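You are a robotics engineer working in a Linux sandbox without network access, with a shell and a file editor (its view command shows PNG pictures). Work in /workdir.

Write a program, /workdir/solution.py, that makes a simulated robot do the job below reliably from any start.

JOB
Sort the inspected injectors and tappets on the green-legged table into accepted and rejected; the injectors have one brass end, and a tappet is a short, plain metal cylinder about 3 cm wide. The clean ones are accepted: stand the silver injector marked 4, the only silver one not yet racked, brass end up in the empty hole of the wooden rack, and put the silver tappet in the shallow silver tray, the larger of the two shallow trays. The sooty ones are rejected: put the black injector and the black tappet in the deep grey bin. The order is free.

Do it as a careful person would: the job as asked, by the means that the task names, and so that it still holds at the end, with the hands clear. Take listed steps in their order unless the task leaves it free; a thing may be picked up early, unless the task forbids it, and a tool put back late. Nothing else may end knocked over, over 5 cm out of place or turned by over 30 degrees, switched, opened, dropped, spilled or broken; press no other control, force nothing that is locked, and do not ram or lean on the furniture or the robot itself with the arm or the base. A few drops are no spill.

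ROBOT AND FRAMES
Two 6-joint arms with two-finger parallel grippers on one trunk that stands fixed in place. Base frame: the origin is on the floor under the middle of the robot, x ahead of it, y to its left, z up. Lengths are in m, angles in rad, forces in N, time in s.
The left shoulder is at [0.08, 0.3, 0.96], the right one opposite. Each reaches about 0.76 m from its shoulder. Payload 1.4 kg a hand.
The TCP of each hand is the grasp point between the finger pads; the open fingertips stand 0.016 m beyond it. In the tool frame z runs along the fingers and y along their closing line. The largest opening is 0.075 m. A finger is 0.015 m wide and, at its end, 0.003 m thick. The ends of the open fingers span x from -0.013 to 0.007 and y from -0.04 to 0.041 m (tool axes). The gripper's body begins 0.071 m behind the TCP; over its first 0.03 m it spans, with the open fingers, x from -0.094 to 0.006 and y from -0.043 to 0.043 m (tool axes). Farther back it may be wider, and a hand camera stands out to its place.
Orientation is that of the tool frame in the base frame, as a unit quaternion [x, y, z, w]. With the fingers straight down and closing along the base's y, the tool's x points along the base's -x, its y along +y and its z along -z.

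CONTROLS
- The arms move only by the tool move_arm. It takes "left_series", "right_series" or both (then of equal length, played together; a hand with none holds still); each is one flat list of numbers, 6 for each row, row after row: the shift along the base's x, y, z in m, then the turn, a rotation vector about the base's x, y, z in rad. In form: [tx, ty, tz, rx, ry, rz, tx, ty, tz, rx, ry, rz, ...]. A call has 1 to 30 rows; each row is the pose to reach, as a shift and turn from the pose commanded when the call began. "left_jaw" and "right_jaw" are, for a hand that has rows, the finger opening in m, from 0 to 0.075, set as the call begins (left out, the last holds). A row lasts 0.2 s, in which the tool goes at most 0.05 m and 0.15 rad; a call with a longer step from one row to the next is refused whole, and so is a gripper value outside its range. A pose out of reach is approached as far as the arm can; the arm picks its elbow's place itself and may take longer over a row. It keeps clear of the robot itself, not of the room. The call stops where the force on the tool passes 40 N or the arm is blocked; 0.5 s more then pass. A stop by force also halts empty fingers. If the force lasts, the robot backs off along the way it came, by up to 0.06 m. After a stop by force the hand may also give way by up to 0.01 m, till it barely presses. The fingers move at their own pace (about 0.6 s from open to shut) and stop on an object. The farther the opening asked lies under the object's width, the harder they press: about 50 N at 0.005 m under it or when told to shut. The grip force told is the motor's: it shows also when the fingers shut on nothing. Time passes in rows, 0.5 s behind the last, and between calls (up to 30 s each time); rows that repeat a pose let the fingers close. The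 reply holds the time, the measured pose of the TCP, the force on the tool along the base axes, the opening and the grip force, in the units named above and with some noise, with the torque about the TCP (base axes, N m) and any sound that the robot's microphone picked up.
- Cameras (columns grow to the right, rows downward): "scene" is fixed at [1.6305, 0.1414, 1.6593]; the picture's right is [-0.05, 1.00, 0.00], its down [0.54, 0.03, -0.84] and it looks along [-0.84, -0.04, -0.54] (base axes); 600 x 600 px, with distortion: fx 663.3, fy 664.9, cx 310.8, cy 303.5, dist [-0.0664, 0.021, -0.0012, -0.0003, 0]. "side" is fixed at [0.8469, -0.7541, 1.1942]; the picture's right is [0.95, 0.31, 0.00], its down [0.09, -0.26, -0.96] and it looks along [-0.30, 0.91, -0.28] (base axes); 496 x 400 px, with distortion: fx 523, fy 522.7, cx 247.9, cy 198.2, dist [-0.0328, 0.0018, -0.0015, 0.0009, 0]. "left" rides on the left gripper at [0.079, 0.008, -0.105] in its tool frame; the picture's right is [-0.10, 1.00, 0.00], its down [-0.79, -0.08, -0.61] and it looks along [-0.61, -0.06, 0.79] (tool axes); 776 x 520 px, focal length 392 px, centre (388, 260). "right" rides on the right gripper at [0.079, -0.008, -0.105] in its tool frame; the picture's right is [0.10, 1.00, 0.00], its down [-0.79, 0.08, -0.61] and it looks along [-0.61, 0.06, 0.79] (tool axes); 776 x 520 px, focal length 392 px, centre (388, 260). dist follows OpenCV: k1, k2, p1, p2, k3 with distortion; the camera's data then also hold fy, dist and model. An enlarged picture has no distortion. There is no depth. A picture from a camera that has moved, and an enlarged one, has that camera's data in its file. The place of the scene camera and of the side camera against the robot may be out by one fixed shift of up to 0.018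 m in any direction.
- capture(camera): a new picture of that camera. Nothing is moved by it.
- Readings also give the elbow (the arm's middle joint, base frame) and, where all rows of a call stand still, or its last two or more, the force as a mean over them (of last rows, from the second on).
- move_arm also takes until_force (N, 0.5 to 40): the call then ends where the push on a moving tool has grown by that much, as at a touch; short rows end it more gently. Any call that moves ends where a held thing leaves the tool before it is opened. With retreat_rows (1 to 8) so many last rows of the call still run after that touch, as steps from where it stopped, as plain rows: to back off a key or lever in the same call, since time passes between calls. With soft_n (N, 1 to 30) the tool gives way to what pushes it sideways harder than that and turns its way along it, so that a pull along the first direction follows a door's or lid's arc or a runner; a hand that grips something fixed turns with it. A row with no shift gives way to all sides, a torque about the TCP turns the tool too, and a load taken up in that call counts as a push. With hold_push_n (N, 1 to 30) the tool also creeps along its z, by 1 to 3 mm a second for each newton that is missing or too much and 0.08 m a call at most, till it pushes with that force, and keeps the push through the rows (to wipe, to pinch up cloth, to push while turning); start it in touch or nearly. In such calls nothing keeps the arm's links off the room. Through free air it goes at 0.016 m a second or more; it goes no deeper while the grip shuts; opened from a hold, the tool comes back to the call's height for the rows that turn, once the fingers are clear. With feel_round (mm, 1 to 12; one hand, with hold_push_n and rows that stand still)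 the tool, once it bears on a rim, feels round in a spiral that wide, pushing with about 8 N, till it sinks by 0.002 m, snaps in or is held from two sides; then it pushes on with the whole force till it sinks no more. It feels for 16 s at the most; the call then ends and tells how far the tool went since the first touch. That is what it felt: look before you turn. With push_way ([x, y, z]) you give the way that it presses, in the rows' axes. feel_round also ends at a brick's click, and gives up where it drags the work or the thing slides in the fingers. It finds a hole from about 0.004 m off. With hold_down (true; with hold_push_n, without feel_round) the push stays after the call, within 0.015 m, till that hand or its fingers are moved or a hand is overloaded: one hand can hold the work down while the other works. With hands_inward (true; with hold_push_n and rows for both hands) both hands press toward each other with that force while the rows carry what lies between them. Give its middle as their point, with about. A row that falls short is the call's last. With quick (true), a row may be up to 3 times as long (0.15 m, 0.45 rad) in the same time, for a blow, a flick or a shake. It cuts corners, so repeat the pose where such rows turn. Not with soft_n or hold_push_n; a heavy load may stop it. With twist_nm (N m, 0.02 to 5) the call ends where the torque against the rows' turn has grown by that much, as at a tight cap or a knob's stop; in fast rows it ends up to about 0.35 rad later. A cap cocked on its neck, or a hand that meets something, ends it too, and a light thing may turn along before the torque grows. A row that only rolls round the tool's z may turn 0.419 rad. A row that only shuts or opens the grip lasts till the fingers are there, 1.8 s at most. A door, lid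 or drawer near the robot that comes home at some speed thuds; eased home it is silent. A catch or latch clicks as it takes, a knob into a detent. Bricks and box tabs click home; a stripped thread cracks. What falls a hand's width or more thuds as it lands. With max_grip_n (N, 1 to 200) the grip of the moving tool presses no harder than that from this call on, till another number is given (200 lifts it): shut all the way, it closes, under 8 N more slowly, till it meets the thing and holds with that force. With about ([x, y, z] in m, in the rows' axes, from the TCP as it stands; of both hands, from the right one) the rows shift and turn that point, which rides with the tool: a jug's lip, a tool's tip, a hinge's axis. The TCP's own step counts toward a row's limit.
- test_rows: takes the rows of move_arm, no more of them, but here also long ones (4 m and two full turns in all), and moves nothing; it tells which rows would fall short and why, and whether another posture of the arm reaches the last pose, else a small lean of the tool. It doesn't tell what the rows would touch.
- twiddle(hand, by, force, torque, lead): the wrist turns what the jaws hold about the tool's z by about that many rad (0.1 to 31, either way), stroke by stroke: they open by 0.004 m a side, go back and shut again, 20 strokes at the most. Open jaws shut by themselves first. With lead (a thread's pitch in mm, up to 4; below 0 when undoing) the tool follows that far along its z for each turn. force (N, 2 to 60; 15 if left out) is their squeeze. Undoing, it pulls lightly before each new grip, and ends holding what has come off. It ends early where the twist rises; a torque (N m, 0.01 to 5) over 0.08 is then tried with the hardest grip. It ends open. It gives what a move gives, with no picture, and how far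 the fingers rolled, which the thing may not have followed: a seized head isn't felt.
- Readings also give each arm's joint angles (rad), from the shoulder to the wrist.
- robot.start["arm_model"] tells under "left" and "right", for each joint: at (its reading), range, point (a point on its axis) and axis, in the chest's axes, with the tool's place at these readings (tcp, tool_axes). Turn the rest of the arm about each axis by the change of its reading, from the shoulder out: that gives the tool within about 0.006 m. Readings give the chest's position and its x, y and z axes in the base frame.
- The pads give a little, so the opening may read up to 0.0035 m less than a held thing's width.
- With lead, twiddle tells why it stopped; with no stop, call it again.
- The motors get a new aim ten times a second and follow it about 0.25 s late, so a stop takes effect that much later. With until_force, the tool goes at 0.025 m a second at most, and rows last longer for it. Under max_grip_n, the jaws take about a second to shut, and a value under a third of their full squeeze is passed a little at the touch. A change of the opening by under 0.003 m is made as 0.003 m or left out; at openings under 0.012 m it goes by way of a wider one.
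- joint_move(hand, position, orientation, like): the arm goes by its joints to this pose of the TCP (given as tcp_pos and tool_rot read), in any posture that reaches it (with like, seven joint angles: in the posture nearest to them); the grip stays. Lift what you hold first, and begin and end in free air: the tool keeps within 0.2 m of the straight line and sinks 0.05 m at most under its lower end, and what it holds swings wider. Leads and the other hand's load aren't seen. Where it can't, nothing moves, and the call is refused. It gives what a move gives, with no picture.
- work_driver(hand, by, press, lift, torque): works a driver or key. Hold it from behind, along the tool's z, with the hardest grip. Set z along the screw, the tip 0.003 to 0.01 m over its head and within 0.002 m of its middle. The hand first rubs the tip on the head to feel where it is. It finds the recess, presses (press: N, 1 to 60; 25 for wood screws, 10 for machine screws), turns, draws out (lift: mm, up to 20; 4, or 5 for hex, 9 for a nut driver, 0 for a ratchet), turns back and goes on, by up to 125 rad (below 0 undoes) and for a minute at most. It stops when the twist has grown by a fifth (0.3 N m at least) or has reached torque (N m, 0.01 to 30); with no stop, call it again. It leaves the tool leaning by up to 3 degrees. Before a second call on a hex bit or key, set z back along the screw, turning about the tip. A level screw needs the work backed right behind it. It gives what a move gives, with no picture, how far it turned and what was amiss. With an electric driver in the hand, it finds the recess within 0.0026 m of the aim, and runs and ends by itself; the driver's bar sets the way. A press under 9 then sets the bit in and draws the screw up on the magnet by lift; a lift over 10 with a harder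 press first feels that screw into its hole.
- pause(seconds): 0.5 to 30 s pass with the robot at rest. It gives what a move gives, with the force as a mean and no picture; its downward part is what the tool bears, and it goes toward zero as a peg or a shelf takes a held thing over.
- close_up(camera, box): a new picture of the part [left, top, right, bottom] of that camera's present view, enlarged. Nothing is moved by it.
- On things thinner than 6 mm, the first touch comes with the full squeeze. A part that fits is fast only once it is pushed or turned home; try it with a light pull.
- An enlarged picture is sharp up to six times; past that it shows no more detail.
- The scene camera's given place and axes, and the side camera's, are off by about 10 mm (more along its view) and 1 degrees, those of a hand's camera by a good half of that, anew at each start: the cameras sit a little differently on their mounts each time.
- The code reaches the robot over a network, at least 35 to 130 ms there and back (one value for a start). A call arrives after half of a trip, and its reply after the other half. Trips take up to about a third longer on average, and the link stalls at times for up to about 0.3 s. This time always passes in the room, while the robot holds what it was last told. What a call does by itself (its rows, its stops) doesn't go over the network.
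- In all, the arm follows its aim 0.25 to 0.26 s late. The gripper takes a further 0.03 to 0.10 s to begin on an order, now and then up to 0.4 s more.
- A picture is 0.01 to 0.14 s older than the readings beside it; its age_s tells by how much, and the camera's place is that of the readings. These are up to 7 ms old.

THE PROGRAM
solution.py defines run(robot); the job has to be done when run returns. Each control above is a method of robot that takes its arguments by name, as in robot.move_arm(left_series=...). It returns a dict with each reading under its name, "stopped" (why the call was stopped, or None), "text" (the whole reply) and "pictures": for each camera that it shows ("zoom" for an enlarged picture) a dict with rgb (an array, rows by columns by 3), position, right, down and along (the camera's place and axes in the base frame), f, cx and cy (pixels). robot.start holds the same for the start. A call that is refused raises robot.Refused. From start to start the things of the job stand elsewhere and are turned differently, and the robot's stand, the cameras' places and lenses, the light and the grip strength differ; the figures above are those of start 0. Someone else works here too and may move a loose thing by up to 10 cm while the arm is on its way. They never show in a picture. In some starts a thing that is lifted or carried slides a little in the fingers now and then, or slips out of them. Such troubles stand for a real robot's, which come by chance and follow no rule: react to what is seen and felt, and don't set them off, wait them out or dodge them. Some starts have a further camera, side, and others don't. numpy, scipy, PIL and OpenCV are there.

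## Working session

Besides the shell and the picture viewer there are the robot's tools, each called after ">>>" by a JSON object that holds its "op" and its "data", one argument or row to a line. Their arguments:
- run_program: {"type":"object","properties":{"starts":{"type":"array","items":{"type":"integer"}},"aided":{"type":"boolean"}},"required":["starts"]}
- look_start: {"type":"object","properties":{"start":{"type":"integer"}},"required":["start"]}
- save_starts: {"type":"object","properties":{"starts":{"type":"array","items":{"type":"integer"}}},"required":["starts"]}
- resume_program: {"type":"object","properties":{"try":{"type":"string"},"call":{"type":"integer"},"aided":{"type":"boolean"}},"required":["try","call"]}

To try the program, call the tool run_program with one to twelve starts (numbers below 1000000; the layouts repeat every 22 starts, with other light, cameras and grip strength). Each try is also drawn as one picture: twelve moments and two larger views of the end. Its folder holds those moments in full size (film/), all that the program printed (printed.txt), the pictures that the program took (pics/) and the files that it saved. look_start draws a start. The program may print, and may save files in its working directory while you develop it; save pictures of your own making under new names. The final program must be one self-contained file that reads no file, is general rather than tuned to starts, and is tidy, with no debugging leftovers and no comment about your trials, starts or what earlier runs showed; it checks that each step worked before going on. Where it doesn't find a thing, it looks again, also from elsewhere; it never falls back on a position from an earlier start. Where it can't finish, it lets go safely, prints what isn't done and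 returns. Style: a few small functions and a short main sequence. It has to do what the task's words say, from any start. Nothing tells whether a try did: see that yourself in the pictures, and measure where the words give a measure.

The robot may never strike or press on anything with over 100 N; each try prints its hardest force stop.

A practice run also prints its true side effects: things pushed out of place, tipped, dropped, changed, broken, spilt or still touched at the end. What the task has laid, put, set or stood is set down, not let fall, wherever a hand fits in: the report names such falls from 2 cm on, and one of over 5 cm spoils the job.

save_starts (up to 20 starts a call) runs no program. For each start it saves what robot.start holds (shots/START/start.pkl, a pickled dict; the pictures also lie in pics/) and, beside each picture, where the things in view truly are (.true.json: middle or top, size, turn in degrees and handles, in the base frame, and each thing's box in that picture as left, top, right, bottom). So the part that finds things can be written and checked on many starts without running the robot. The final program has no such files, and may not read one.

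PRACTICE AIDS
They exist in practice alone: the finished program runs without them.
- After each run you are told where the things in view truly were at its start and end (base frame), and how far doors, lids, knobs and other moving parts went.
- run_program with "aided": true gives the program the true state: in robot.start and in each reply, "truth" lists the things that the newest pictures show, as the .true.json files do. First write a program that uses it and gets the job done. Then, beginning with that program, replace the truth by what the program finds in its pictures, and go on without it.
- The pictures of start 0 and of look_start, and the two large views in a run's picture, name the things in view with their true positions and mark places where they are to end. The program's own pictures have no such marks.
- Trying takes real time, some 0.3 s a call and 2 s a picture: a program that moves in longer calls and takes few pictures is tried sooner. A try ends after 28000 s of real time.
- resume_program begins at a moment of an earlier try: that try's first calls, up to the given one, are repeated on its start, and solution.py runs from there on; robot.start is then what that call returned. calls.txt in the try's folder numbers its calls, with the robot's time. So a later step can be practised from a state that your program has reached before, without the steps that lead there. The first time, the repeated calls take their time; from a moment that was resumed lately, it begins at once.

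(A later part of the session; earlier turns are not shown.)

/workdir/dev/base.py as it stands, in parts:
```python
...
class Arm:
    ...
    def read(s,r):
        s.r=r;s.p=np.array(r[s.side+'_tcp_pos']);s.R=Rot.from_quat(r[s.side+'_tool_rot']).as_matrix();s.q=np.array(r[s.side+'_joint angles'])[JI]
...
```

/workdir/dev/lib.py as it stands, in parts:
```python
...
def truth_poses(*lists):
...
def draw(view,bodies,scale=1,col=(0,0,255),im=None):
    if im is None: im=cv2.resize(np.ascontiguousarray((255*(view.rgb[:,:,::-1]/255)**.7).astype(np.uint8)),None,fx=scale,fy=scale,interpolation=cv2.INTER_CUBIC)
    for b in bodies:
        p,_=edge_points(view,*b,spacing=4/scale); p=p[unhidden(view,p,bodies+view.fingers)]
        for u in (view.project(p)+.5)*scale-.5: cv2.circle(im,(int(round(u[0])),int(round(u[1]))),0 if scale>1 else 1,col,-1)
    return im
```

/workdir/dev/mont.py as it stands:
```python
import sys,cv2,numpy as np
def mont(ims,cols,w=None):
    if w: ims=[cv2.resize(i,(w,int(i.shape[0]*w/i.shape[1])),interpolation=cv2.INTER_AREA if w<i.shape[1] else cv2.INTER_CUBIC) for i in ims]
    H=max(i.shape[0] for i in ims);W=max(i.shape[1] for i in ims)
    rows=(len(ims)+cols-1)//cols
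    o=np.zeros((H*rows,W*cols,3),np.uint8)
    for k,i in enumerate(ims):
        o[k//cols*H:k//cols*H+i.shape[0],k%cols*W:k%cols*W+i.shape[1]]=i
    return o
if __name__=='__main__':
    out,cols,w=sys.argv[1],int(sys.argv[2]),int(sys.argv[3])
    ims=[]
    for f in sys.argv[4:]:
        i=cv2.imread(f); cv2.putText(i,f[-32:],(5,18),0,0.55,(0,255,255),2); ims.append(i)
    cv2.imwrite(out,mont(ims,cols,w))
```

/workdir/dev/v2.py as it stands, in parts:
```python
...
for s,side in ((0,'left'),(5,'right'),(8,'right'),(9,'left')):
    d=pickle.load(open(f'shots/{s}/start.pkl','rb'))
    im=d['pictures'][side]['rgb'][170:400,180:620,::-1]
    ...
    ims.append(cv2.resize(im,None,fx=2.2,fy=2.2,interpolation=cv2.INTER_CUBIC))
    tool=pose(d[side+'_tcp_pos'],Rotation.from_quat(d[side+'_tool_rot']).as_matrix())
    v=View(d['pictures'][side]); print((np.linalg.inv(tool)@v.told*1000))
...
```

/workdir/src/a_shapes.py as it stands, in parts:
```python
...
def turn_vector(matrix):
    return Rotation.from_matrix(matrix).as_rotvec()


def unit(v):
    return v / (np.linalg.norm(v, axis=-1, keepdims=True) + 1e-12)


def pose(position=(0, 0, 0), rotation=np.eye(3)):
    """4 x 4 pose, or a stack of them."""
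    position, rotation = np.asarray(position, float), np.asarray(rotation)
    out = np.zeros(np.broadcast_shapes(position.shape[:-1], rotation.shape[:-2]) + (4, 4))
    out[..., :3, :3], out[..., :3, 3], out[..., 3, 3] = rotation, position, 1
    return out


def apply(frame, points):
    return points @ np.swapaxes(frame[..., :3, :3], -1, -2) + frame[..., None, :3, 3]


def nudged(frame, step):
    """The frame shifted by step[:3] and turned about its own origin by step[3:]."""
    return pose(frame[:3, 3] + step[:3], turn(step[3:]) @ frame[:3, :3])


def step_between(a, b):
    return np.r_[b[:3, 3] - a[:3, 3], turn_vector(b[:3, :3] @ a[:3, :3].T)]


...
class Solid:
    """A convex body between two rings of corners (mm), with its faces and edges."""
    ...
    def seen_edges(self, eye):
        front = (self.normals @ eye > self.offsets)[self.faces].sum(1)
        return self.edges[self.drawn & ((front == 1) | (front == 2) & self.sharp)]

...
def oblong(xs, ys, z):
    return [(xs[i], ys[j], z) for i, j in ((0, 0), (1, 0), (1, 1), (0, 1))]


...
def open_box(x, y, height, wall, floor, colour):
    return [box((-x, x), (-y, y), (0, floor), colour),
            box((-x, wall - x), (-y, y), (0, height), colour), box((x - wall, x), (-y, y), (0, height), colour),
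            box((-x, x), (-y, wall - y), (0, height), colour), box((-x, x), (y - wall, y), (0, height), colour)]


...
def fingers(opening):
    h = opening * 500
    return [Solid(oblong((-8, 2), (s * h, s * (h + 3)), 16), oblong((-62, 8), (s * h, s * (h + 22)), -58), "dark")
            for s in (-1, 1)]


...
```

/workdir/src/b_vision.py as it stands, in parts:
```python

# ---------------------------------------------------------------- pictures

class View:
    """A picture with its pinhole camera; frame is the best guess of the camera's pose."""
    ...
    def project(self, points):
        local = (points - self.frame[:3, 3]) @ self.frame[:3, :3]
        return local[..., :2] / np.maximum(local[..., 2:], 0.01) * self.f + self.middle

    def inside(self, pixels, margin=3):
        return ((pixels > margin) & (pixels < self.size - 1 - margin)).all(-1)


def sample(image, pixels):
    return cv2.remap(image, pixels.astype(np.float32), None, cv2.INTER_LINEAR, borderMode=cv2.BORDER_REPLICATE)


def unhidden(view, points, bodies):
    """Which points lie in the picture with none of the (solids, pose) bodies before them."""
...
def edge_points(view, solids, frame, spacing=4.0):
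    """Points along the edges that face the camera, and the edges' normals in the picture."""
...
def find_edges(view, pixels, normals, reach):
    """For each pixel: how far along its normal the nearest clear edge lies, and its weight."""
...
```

View /workdir/out/m0.png

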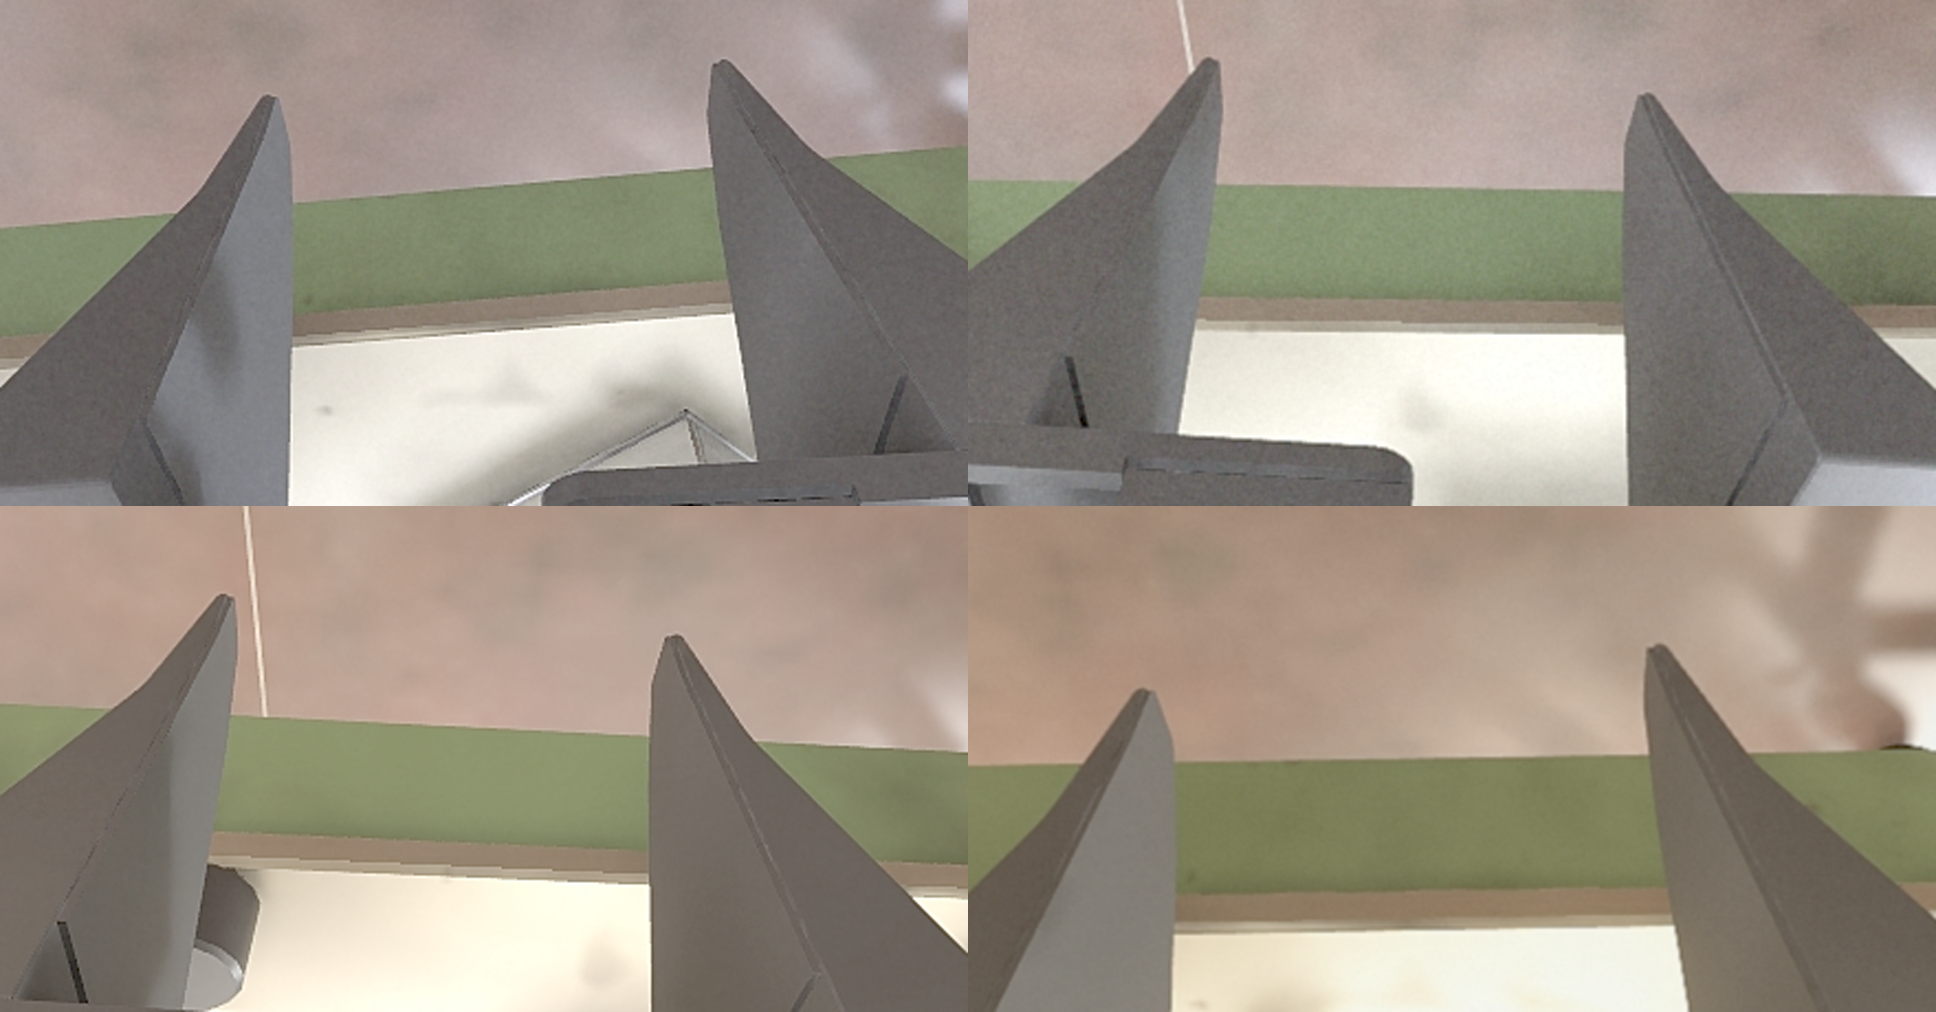

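```bash
cd /workdir; cat >> src/b_vision.py <<'E'


def edge_maps(view):
    """For each of 8 directions, how clear an edge of that direction is at or near each pixel."""
    dx, dy = (cv2.Sobel(view.tones, -1, *k, scale=1 / 8) for k in ((1, 0), (0, 1)))
    xx, xy, yy = (dx * dx).sum(2), (dx * dy).sum(2), (dy * dy).sum(2)
    slope, angle = np.sqrt(xx + yy), np.arctan2(2 * xy, xx - yy)
    clear = slope ** 2 / (slope ** 2 + 0.045 ** 2)
    maps = [clear * np.maximum(np.cos(angle - k * np.pi / 4), 0) ** 2 for k in range(8)]
    return np.array([cv2.GaussianBlur(m, (0, 0), 1.3) for m in maps])


def edge_scores(view, maps, body, shifts):
    """How well the body's edges meet the picture's, for each shift of the body."""
    points, normals = edge_points(view, *body)
    seen = unhidden(view, points, [body])
    points, normals = points[seen], normals[seen]
    way = np.round(np.arctan2(normals[:, 1], normals[:, 0]) * 8 / np.pi).astype(int) % 8
    u, v = np.moveaxis(np.clip(view.project(points + shifts[:, None]).round(), 0, view.size - 1).astype(int), 2, 0)
    return maps[way, v, u].mean(1)


def grid(*axes):
    return np.stack(np.meshgrid(*axes, indexing="ij"), -1).reshape(-1, len(axes))
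E
cat > dev/shapefit.py <<'E'
from lib import *
from scipy.optimize import least_squares
def measure(v,body,others=(),reach=2.5):
    p,n=edge_points(v,*body,spacing=2.5); s=unhidden(v,p,[body]+list(others)); p,n=p[s],n[s]
    if len(p)<5: return np.zeros((0,2)),np.zeros(0),np.zeros((0,2))
    u=v.project(p); m,w=find_edges(v,u,n,reach); k=w>0.1
    return (u+m[:,None]*n)[k],w[k],n[k]
def dist(v,solids,frame,u,n):
    eye=apply(np.linalg.inv(frame),v.frame[None,:3,3])[0]
    e=v.project(apply(frame,np.concatenate([s.seen_edges(eye) for s in solids])))
    a=e[:,0];d=e[:,1]-a
    t=np.clip(((u[:,None]-a)*d).sum(2)/((d*d).sum(1)+1e-9),0,1)
    r=u[:,None]-a-t[...,None]*d
    D=np.linalg.norm(r,axis=2)+5*(abs(n@unit(d).T)>0.5)
    k=D.argmin(1); return (r[np.arange(len(u)),k]*n).sum(1)
def joint_step(make,par,data,pose_sd,par_sd):
    "data: list of (view,frame,u,w,n,prior_frame). returns new par, frames"
    H=np.diag(1/np.array(par_sd,float)**2);g=np.zeros(len(par));S0=make(par);Sk=[make(par+0.1*e) for e in np.eye(len(par))];back=[];rms=[]
    for v,F,u,w,n,F0 in data:
        r=dist(v,S0,F,u,n)
        A=np.stack([(dist(v,S,F,u,n)-r)/0.1 for S in Sk],1)
        B=np.stack([(dist(v,S0,nudged(F,1e-4*e),u,n)-r)/1e-4 for e in np.eye(6)],1)
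        W=w/(1+(r/0.8)**2)**2*(abs(A).max(1)<8)*(abs(B[:,:3]).max(1)<8000)*0.3
        P=np.diag(1/pose_sd**2);Hb=(B.T*W)@B+P;gb=-(B.T*W)@r-P@step_between(F0,F);C=(A.T*W)@B;Hi=np.linalg.inv(Hb)
        H+=(A.T*W)@A-C@Hi@C.T;g+=-(A.T*W)@r-C@Hi@gb;back.append((Hi,gb,C));rms.append(np.median(abs(r)))
    d=np.linalg.solve(H,g)
    return par+d,[nudged(x[1],Hi@(gb-C.T@d)) for x,(Hi,gb,C) in zip(data,back)],np.array(rms)
E
cat > dev/t2.py <<'E'
from shapefit import *
def make(p,h=37.5):
    xa0,xa1,t0,z1,xb0,xb1,t1,xc0,xc1,t2,z0,dh=p
    h=h+dh
    o=[]
    for s in(-1,1):
        r=[oblong((xa0,xa1),(s*h,s*(h+t0)),z0),oblong((xb0,xb1),(s*h,s*(h+t1)),z1),oblong((xc0,xc1),(s*h,s*(h+t2)),-45)]
        a,b=Solid(r[0],r[1],'dark'),Solid(r[1],r[2],'dark')
        a.drawn=~np.isin(np.arange(12),[4,5,6,7]);b.drawn=np.arange(12)>=8
        o+=[a,b]
    return o
par=np.array([-7,2,2.5,-10,-25,6,5,-50,10,17,16,0.])
V=[]
for s in range(40):
    d=pickle.load(open(f'shots/{s}/start.pkl','rb'))
    for side in('left','right'):
        tool=pose(d[side+'_tcp_pos'],Rotation.from_quat(d[side+'_tool_rot']).as_matrix())
        v=View(d['pictures'][side]); v.size=np.array([776,375]); sh=grid(*[np.arange(-.011,.0111,.001)]*2,np.arange(-.009,.01,.003))@v.frame[:3,:3].T
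        sc=edge_scores(v,edge_maps(v),(make(par),tool),sh)
        F=nudged(tool,np.r_[sh[sc.argmax()],0,0,0]); v.rgb=v.rgb.astype(np.uint8)
        V.append([v,F,tool])
for it,reach in enumerate([6,5,4,4,3,3,2.5,2.5,2,2]):
    S=make(par)
    data=[(v,F,*measure(v,(S,F),reach=reach),T) for v,F,T in V]
    par,Fs,rms=joint_step(make,par,data,np.r_[[.004]*3,[.008]*3],[2]*10+[.3,.5])
    for x,F in zip(V,Fs): x[1]=F
    D=np.array([np.r_[T[:3,:3].T@(F-T)[:3,3]*1000,np.degrees(turn_vector(T[:3,:3].T@F[:3,:3]))] for v,F,T in V])
    print(par,np.round([np.median(rms),rms.max()],2).tolist(),D.mean(0),D.std(0))
print(np.sort(np.linalg.norm(D[:,:3],axis=1)))
cv2.imwrite('out/m0.png',mont([draw(v,[(make(par),F)],2)[360:760,400:1200] for v,F,T in V[:4]],2))
E
time python3 dev/t2.py
```

```text
[ -6.7   2.4   2.1 -10.7 -26.5   6.6   5.4 -47.6  10.2  16.6  16.    0.1] [1.23, 2.18] [ 0.9 -0.6 -0.1  0.   0.   0. ] [4.2 3.3 5.1 0.1 0.1 0.1]
[ -6.2   3.1   1.9 -10.1 -26.    7.1   5.3 -45.6  10.6  16.4  16.    0.1] [0.74, 1.88] [ 0.4 -0.5 -0.2  0.1  0.   0. ] [4.2 3.3 5.2 0.2 0.1 0.1]
[ -5.8   3.5   1.7  -8.8 -24.9   7.4   4.9 -44.8  10.9  16.2  15.8   0. ] [0.44, 1.69] [ 0.1 -0.5 -0.3  0.1  0.   0. ] [4.2 3.3 5.2 0.3 0.1 0.2]
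[ -5.4   3.8   1.5  -7.1 -23.6   7.4   4.4 -44.5  11.   16.2  15.7  -0. ] [0.33, 1.52] [ 0.1 -0.5 -0.3  0.1  0.  -0. ] [4.2 3.3 5.3 0.3 0.1 0.2]
[ -5.    4.    1.3  -5.5 -22.4   7.4   3.8 -44.4  11.1  16.1  15.5  -0.1] [0.29, 1.37] [ 0.  -0.5 -0.4  0.1 -0.  -0. ] [4.2 3.3 5.3 0.3 0.1 0.2]
[ -4.7   4.2   1.2  -4.2 -21.3   7.4   3.4 -44.3  11.2  16.1  15.3  -0.1] [0.27, 1.28] [ 0.  -0.5 -0.4  0.1 -0.  -0. ] [4.2 3.3 5.4 0.3 0.1 0.2]
[ -4.4   4.3   1.1  -3.2 -20.5   7.3   3.  -44.2  11.3  16.   15.2  -0.2] [0.25, 0.93] [ 0.  -0.5 -0.4  0.1 -0.  -0. ] [4.2 3.3 5.4 0.3 0.1 0.2]
[ -4.2   4.5   1.   -2.3 -19.7   7.4   2.7 -44.1  11.4  16.   15.   -0.2] [0.24, 0.9] [-0.  -0.5 -0.4  0.1 -0.  -0. ] [4.2 3.3 5.4 0.3 0.2 0.2]
[ -3.9   4.7   0.9  -1.7 -19.    7.4   2.5 -44.   11.5  16.   14.9  -0.3] [0.23, 0.82] [-0.  -0.5 -0.4  0.  -0.  -0. ] [4.2 3.3 5.4 0.3 0.2 0.2]
[ -3.7   4.9   0.8  -1.2 -18.4   7.5   2.3 -43.8  11.6  15.9  14.7  -0.3] [0.23, 0.8] [-0.  -0.5 -0.4  0.  -0.  -0. ] [4.2 3.3 5.4 0.3 0.2 0.2]
[ 1.4  1.5  2.   2.2  2.5  2.6  2.7  2.7  2.8  2.9  2.9  3.1  3.1  3.4  3.5  3.6  3.7  3.8  3.9  4.   4.3  4.5  5.3  5.4  5.4  5.5  5.7  5.8  5.8  5.9  6.   6.1  6.2  6.2  6.3  6.4  6.5  6.5  6.6
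  6.7  6.8  7.   7.1  7.3  7.5  7.5  7.7  7.8  7.8  7.8  8.   8.   8.2  8.3  8.8  8.9  9.   9.1  9.1  9.3  9.4  9.4  9.5  9.8  9.8 10.1 10.1 10.3 10.6 11.  11.1 11.5 11.8 11.9 12.  12.1 12.7 13.1
 13.3 13.3]
real	0m15.329s
user	0m13.943s
sys	0m1.475s
```

View /workdir/out/m0.png

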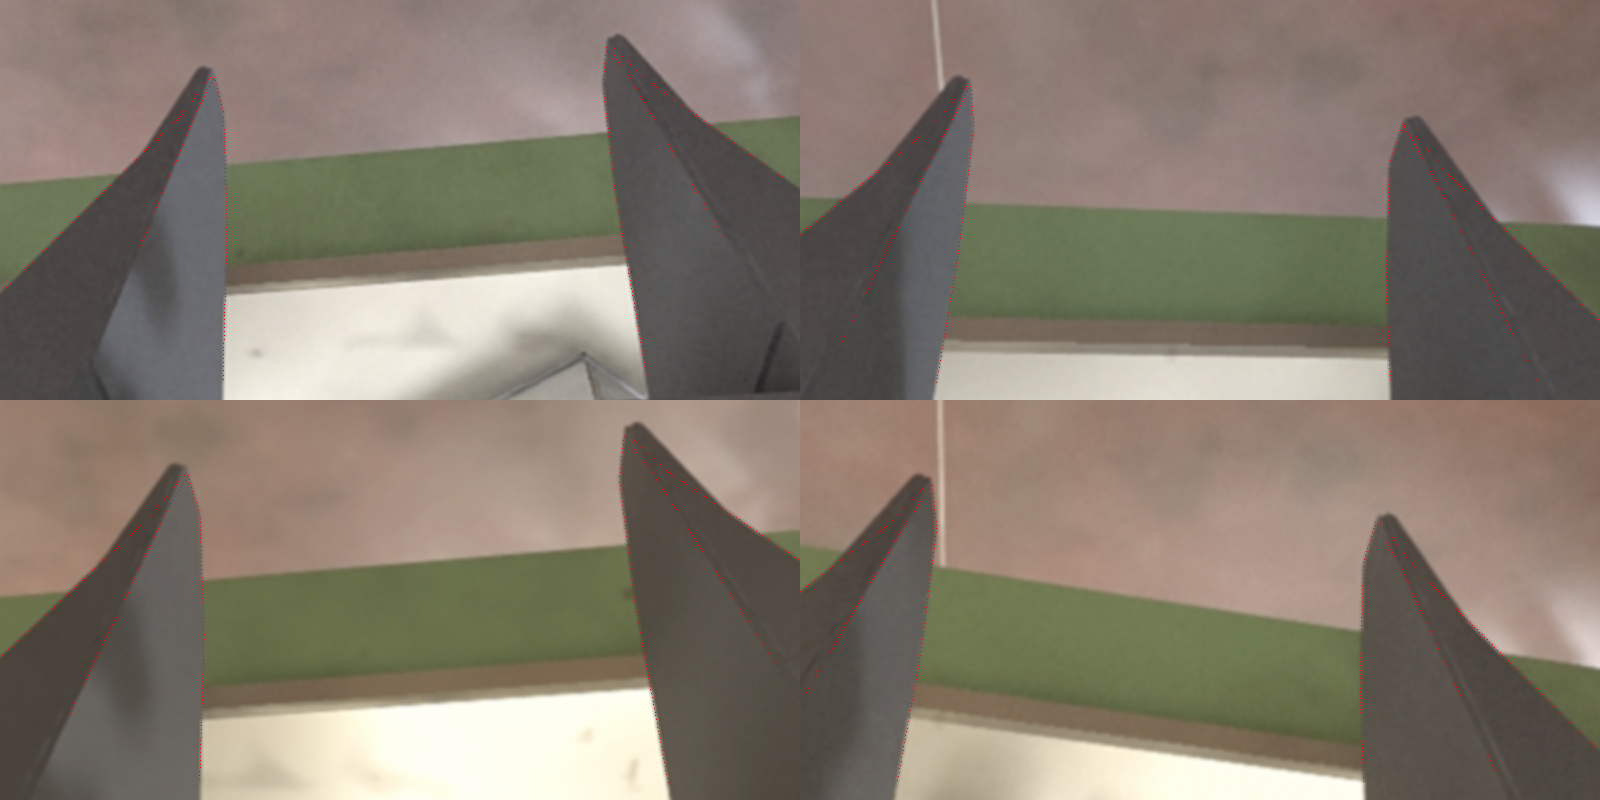

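```bash
cd /workdir; python3 - <<'E'
import re
s=open('dev/t2.py').read()
s=s.replace("par=np.array([-7,2,2.5,-10,-25,6,5,-50,10,17,16,0.])","par=np.array([-4,5,2.5,-10,-23,9,6,-44,11.5,16,16,0.])")
s=s.replace("a.drawn=~np.isin(np.arange(12),[4,5,6,7]);b.drawn=np.arange(12)>=8","a.drawn=~np.isin(np.arange(12),[4,5,6,7,9]);b.drawn=np.isin(np.arange(12),[8,10,11])")
s=s.replace("np.arange(-.011,.0111,.001)]*2,np.arange(-.009,.01,.003)","np.arange(-.015,.0151,.001)]*2,np.arange(-.012,.013,.003)")
s=s.replace("[6,5,4,4,3,3,2.5,2.5,2,2]","[6,6,5,5,4,4,4,3,3,3,3,2.5,2.5,2,2]").replace("[2]*10+[.3,.5]","[2]*10+[.05,.5]").replace("    print(par,","    if it%5==4: print(par,").replace("print(np.sort(np.linalg.norm(D[:,:3],axis=1)))","")
s=s.replace("2)[360:760,400:1200] for v,F,T in V[:4]],2)","3)[540:940,700:1700] for v,F,T in V[:2]],2)")
open('dev/t2.py','w').write(s)
E
python3 dev/t2.py
```

```text
[ -5.7   6.1   2.8 -11.8 -27.    7.3   6.8 -42.2   8.1  19.7  16.    0.1] [0.18, 0.93] [-0.2 -0.6 -0.6  0.   0.  -0. ] [4.5 3.4 5.9 0.3 0.2 0.2]
[ -5.6   6.2   2.7 -11.5 -27.    7.    6.9 -41.7   7.7  20.2  15.9   0.1] [0.16, 0.64] [-0.1 -0.6 -0.6  0.   0.  -0. ] [4.5 3.5 6.  0.3 0.2 0.2]
[ -5.6   6.3   2.6 -11.4 -26.9   6.9   7.  -41.4   7.6  20.3  15.9   0.1] [0.15, 0.3] [-0.1 -0.6 -0.6  0.   0.  -0. ] [4.5 3.5 6.  0.3 0.2 0.2]
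```

View /workdir/out/m0.png

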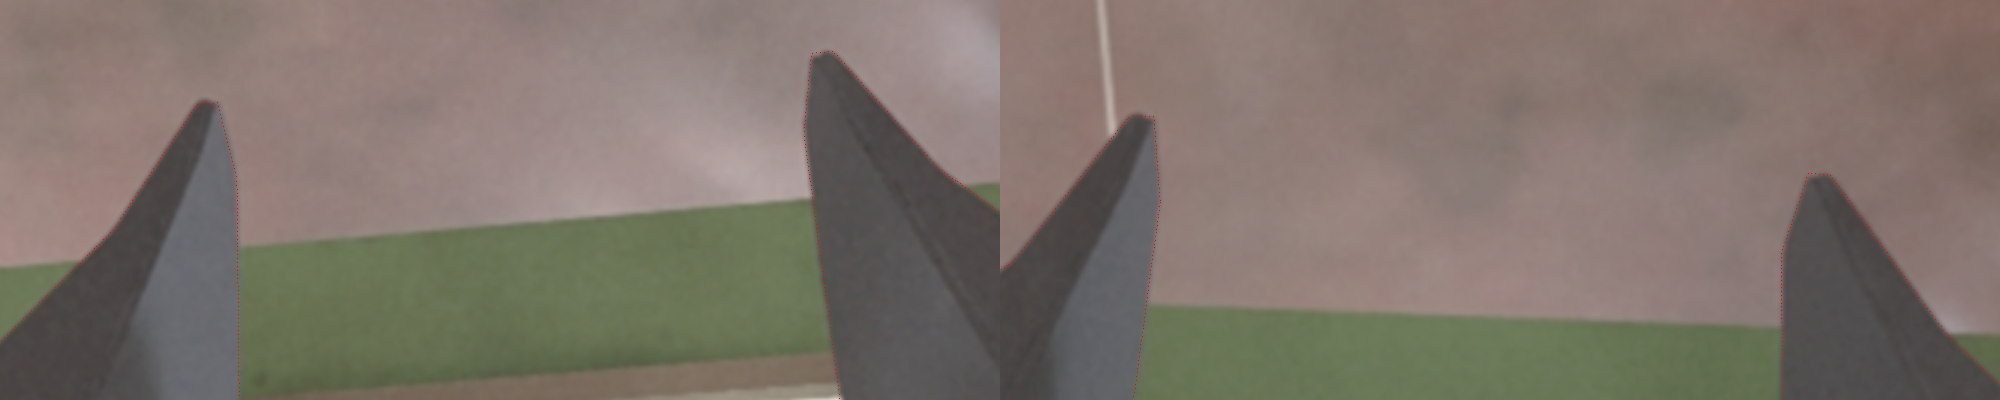

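```bash
cd /workdir
cat > dev/t3.py <<'E'
from shapefit import *
V=[]
for s,sides in ((1,'r'),(3,'lr'),(11,'lr'),(17,'lr'),(19,'l')):
    LOG=pickle.load(open(f'runs/006_start{s}/log.pkl','rb'))[0]
    last={};T=truth_poses(LOG[0]['truth'])
    for k,l in enumerate(LOG):
        T.update(truth_poses(l['now']))
        if l['side'][0] not in sides: continue
        v=View(l['pic']); tool=pose(l['p'],l['R']); B=[(SHAPES[n],T[n]) for n in T]; best=None
        if l['side'] in last: cands=[tool@last[l['side']]@np.linalg.inv(tool)@v.told]
        else: cands=[nudged(v.told,np.r_[0,0,0,np.radians([a,b,c])]) for a in(-2.5,2.5) for b in (-2.5,0,2.5) for c in(-2.5,2.5)]
        for c in cands:
            v.frame=c; v.fingers=[(fingers(l['w']),c@np.linalg.inv(v.told)@tool)]
            _,m,n=fit(v,B,[np.zeros(6)]*len(B),np.r_[[.01]*3,[.05]*3],(14,10,8,6,4,3,2,2))
            sc=(m*n).sum()/n.sum()
            if best is None or sc>best[0]: best=(sc,v.frame,m)
        v.frame=best[1]; true=v.frame@np.linalg.inv(v.told)@tool; last[l['side']]=np.linalg.inv(tool)@true
        v.fingers=[(fingers(l['w']),true)]
        if best[0]>.5: V.append((v,dict(T),l['tag']))
def inj(p,x=0,z=0): return [rod(p[0],z,z+p[1],'dark',x),rod(p[2],z+p[1],z+p[3],'steel',x),rod(p[4],z+p[3],z+p[5],'steel',x),rod(p[6],z+p[5],z+p[7],'brass',x)]
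M={'silver injector':(inj,[4.25,25,10.25,60,14.8,78,7,105]),'black injector':(inj,[4.25,25,10.25,60,14.8,78,7,105]),
'black tappet':(lambda p:[rod(p[0],p[2],p[1],'dark')],[15.5,24.5,0]),
'silver tappet':(lambda p:[rod(p[0],p[4],p[2],'dark'),rod(p[0]-.1,p[2],p[3],'dark'),rod(p[0],p[3],p[1],'dark')],[15.5,24.5,11,14,0]),
'bin':(lambda p:open_box(*p,'grey'),[80,100,70,3,6]),'tray':(lambda p:open_box(*p,'grey'),[110,75,22,2,2]),
'rack':(lambda p:[box((-p[0],p[0]),(-p[1],p[1]),(0,p[2]),'wood'),rod(p[3],49,p[5]+.5,'wood',72)]+[rod(p[4],p[2],p[5],'wood',x) for x in(-72,-24,24,72)]+[s for x in (-72,-24,24) for s in inj(p[6:14],x,6)],[100,30,6,12.5,21,50,4.25,25,10.25,60,14.8,78,7,105])}
for name,(make,par) in M.items():
    par=np.array(par,float)
    U=[[v,T[name],T] for v,T,tag in V if v.inside(v.project(T[name][:3,3]),-30) and np.linalg.norm(T[name][:3,3]-v.frame[:3,3])<(.36 if len(par) in(5,14) and 'tap' not in name else .3)][:24]
    for it in range(5):
        S=make(par)
        data=[(v,F,*measure(v,(S,F),v.fingers+[(SHAPES[n],T[n]) for n in T if n!=name],reach=3),T[name]) for v,F,T in U]
        U=[u for u,d in zip(U,data) if len(d[2])>20];data=[d for d in data if len(d[2])>20]
        par,Fs,rms=joint_step(make,par,data,np.r_[[.001]*3,[.06 if name=='black injector' else .004]*3],[1]*len(par))
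        for x,F in zip(U,Fs): x[1]=F
    D=np.array([step_between(T[name],F) for v,F,T in U])
    print(name,len(U),par,'%.2f'%np.median(rms),D[:,:3].mean(0)*1000,D[:,:3].std(0)*1000)
    if name=='black injector': print(np.array([[F[2,3]*1000,np.degrees(np.arcsin(F[2,2]))] for v,F,T in U]).T)
E
time python3 dev/t3.py
```

```text
silver injector 10 [  4.1  25.1  10.3  60.1  14.7  78.2   6.6 105. ] 0.38 [-0. -0. -0.] [0.2 0.2 0.1]
black injector 6 [  4.3  25.3  10.3  60.2  14.7  78.1   6.9 105.1] 0.38 [-0.1  0.1  0. ] [0.2 0.2 0.1]
[[858.  858.3 858.4 858.3 858.3 858.3]
 [  4.7   4.3   5.6   4.7   4.8   4.8]]
black tappet 8 [15.4 24.5  0.1] 0.35 [-0.  -0.1  0. ] [0.2 0.1 0.2]
silver tappet 8 [15.3 24.7 10.4 13.1  0.2] 0.24 [-0.  -0.1 -0.1] [0.2 0.2 0.2]
bin 7 [80.2 99.9 70.2  3.1  5.9] 0.19 [ 0.2 -0.  -0.2] [0.2 0.1 0.1]
tray 7 [109.7  75.4  21.4   1.8   1.5] 0.25 [-0.2  0.1  0.6] [0.3 0.1 0.1]
rack 6 [100.4  28.1   5.9  12.5  21.5  49.8   4.2  25.   10.1  60.2  15.2  78.5   6.8 105.4] 0.41 [-0.1  0.2 -0.2] [0.3 0.3 0.2]
real	0m54.305s
user	1m39.064s
sys	0m2.262s
```

```bash
cd /workdir
cat > dev/t4.py <<'E'
from shapefit import *
exec(open('dev/t3.py').read().split("def inj(")[0].split("from shapefit import *")[1])
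pickle.dump([(dict(position=v.told[:3,3],right=v.told[:3,0],down=v.told[:3,1],along=v.told[:3,2],f=v.f,cx=388,cy=260,rgb=v.rgb.astype(np.uint8)),v.frame,v.fingers[0][1],T,tag) for v,T,tag in V],open('out/fitted.pkl','wb'))
for tagset in (('survey',),('tappet','bin','tray')):
  acc={}
  for v,T,tag in V:
    if tag not in tagset: continue
    B=[(SHAPES[n],T[n]) for n in T]+v.fingers
    g=grid(np.arange(.54,.8,.01),np.arange(-.5,.5,.01),[.85]); g=g[unhidden(v,g,B)]
    if len(g)<50: continue
    tt=sample(v.tones,v.project(g)[None])[0]; ref=np.median(tt,0)
    acc.setdefault('table',[]).append(tt-ref); acc.setdefault('REF',[]).append(ref[None])
    for n in T:
        for s in SHAPES[n]:
            m=len(s.corners)//2;a,b=s.corners[:m],s.corners[m:]
            for kind,p in (('side',np.concatenate([(a+np.roll(a,-1,0))/2*t+(b+np.roll(b,-1,0))/2*(1-t) for t in(.3,.7)])),('cap',np.r_[b*.5+b.mean(0)*.5])):
                p=apply(T[n],p);p=p[unhidden(v,p,B)]
                if len(p): acc.setdefault(f'{n} {s.colour} {kind}',[]).append(sample(v.tones,v.project(p)[None])[0]-ref)
  print(tagset)
  for k in sorted(acc):
    if 'cap' in k and 'inj' in k or (tagset[0]!='survey' and not any(x in k for x in('tap','table','REF','brass'))): continue
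    a=np.concatenate(acc[k]);print('%-28s'%k,*[str((np.percentile(a[:,i],[5,25,50,75,95])*100).round().astype(int)) for i in range(3)])
E
export OMP_NUM_THREADS=1 OPENBLAS_NUM_THREADS=1; time python3 dev/t4.py
```

```text
('survey',)
REF                          [506 512 517 520 528] [43 47 53 54 60] [12 13 16 18 22]
bin grey cap                 [-41 -24 -12   1  18] [-46 -42 -38 -32 -26] [-14 -11 -10  -8  -7]
bin grey side                [-84 -73 -59 -34 -16] [-47 -41 -29 -21 -11] [-14 -11  -8  -4  -1]
black injector brass side    [-100  -63  -43  -10   10] [  0  32  65  85 100] [ 0  9 16 23 27]
black injector dark side     [-120  -95  -72  -48   -9] [-33 -26 -16  -9   1] [-8 -5 -3  0  3]
black tappet dark cap        [-65 -63 -59 -55 -54] [-35 -31 -28 -27 -25] [-9 -7 -6 -5 -4]
black tappet dark side       [-115 -102  -90  -57  -26] [-20 -16 -11  -4   3] [-5 -2  0  1  3]
rack brass cap               [-110  -15    3   14   28] [-42   0  29  39  53] [-14   0   8  11  14]
rack brass side              [-113  -88  -70  -46  -12] [-34   6  49  82 105] [-8  5 17 24 32]
rack steel cap               [-92 -74 -41 -14   7] [-39 -26 -13  12  49] [-10  -5   0  10  23]
rack steel side              [-101  -81  -66  -49  -13] [-25  -6   7  34  48] [-6  0  6 18 24]
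rack wood cap                [-104  -88  -77  -62  -45] [ 40  54  64  88 105] [20 25 29 37 45]
rack wood side               [-98 -81 -66 -45 -15] [42 65 76 82 89] [20 28 32 35 38]
silver injector brass side   [-109  -92  -81  -67  -26] [  5  60  88  98 119] [ 5 20 27 33 41]
silver injector dark side    [-147 -128 -103  -57  -11] [-6  2  7 13 19] [-2  1  4  6 11]
silver injector steel side   [-102  -80  -68  -57  -19] [-17  -5   1   7  18] [-4  0  2  7 22]
silver tappet steel cap      [-33  -8  16  27  31] [-42 -41 -37 -29 -18] [-13 -11  -8  -6  -2]
silver tappet steel side     [-82 -67 -51 -27  -4] [-11  -3   1   5  11] [-5 -2  0  2  6]
table                        [-58 -20   0  17  32] [-19  -6   0   6  17] [-7 -2  0  2  7]
tray steel cap               [-57 -27   4  21  29] [-53 -41 -33 -26 -14] [-15 -11  -9  -6  -3]
tray steel side              [-103  -83  -69  -49   10] [-39 -27 -14   0   7] [-10  -5  -2   0   5]
('tappet', 'bin', 'tray')
REF                          [481 492 506 509 518] [28 37 45 52 58] [ 4 10 15 16 21]
black injector brass side    [-151 -100  -77  -43    1] [ -9  29  55  93 113] [ 0 10 17 26 30]
black tappet dark cap        [-119  -29  -18   -3   14] [-42 -39 -33 -30   0] [-12 -11  -9  -7   3]
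black tappet dark side       [-133 -122 -106  -78  -34] [-13  -8  -3   2   7] [-3 -1  1  3  6]
rack brass cap               [-52 -19   5  36  70] [-46 -23  15  36  66] [-12  -7   6  10  21]
rack brass side              [-116  -82  -64  -43   -2] [  6  41  71  88 115] [ 2 13 20 26 34]
silver injector brass side   [-95 -82 -70 -50  -8] [ 19  57  77  92 104] [ 8 18 24 29 34]
silver tappet steel cap      [-44  22  32  44  49] [-46 -45 -42 -39 -17] [-14 -13 -13 -10  -2]
silver tappet steel side     [-75 -57 -37 -16  10] [-14  -4   4   7  12] [-5 -2  1  2  5]
table                        [-63 -22   0  22  45] [-29 -11   0   8  20] [-10  -4   0   3   9]
real	0m27.971s
user	0m27.582s
sys	0m0.427s
```

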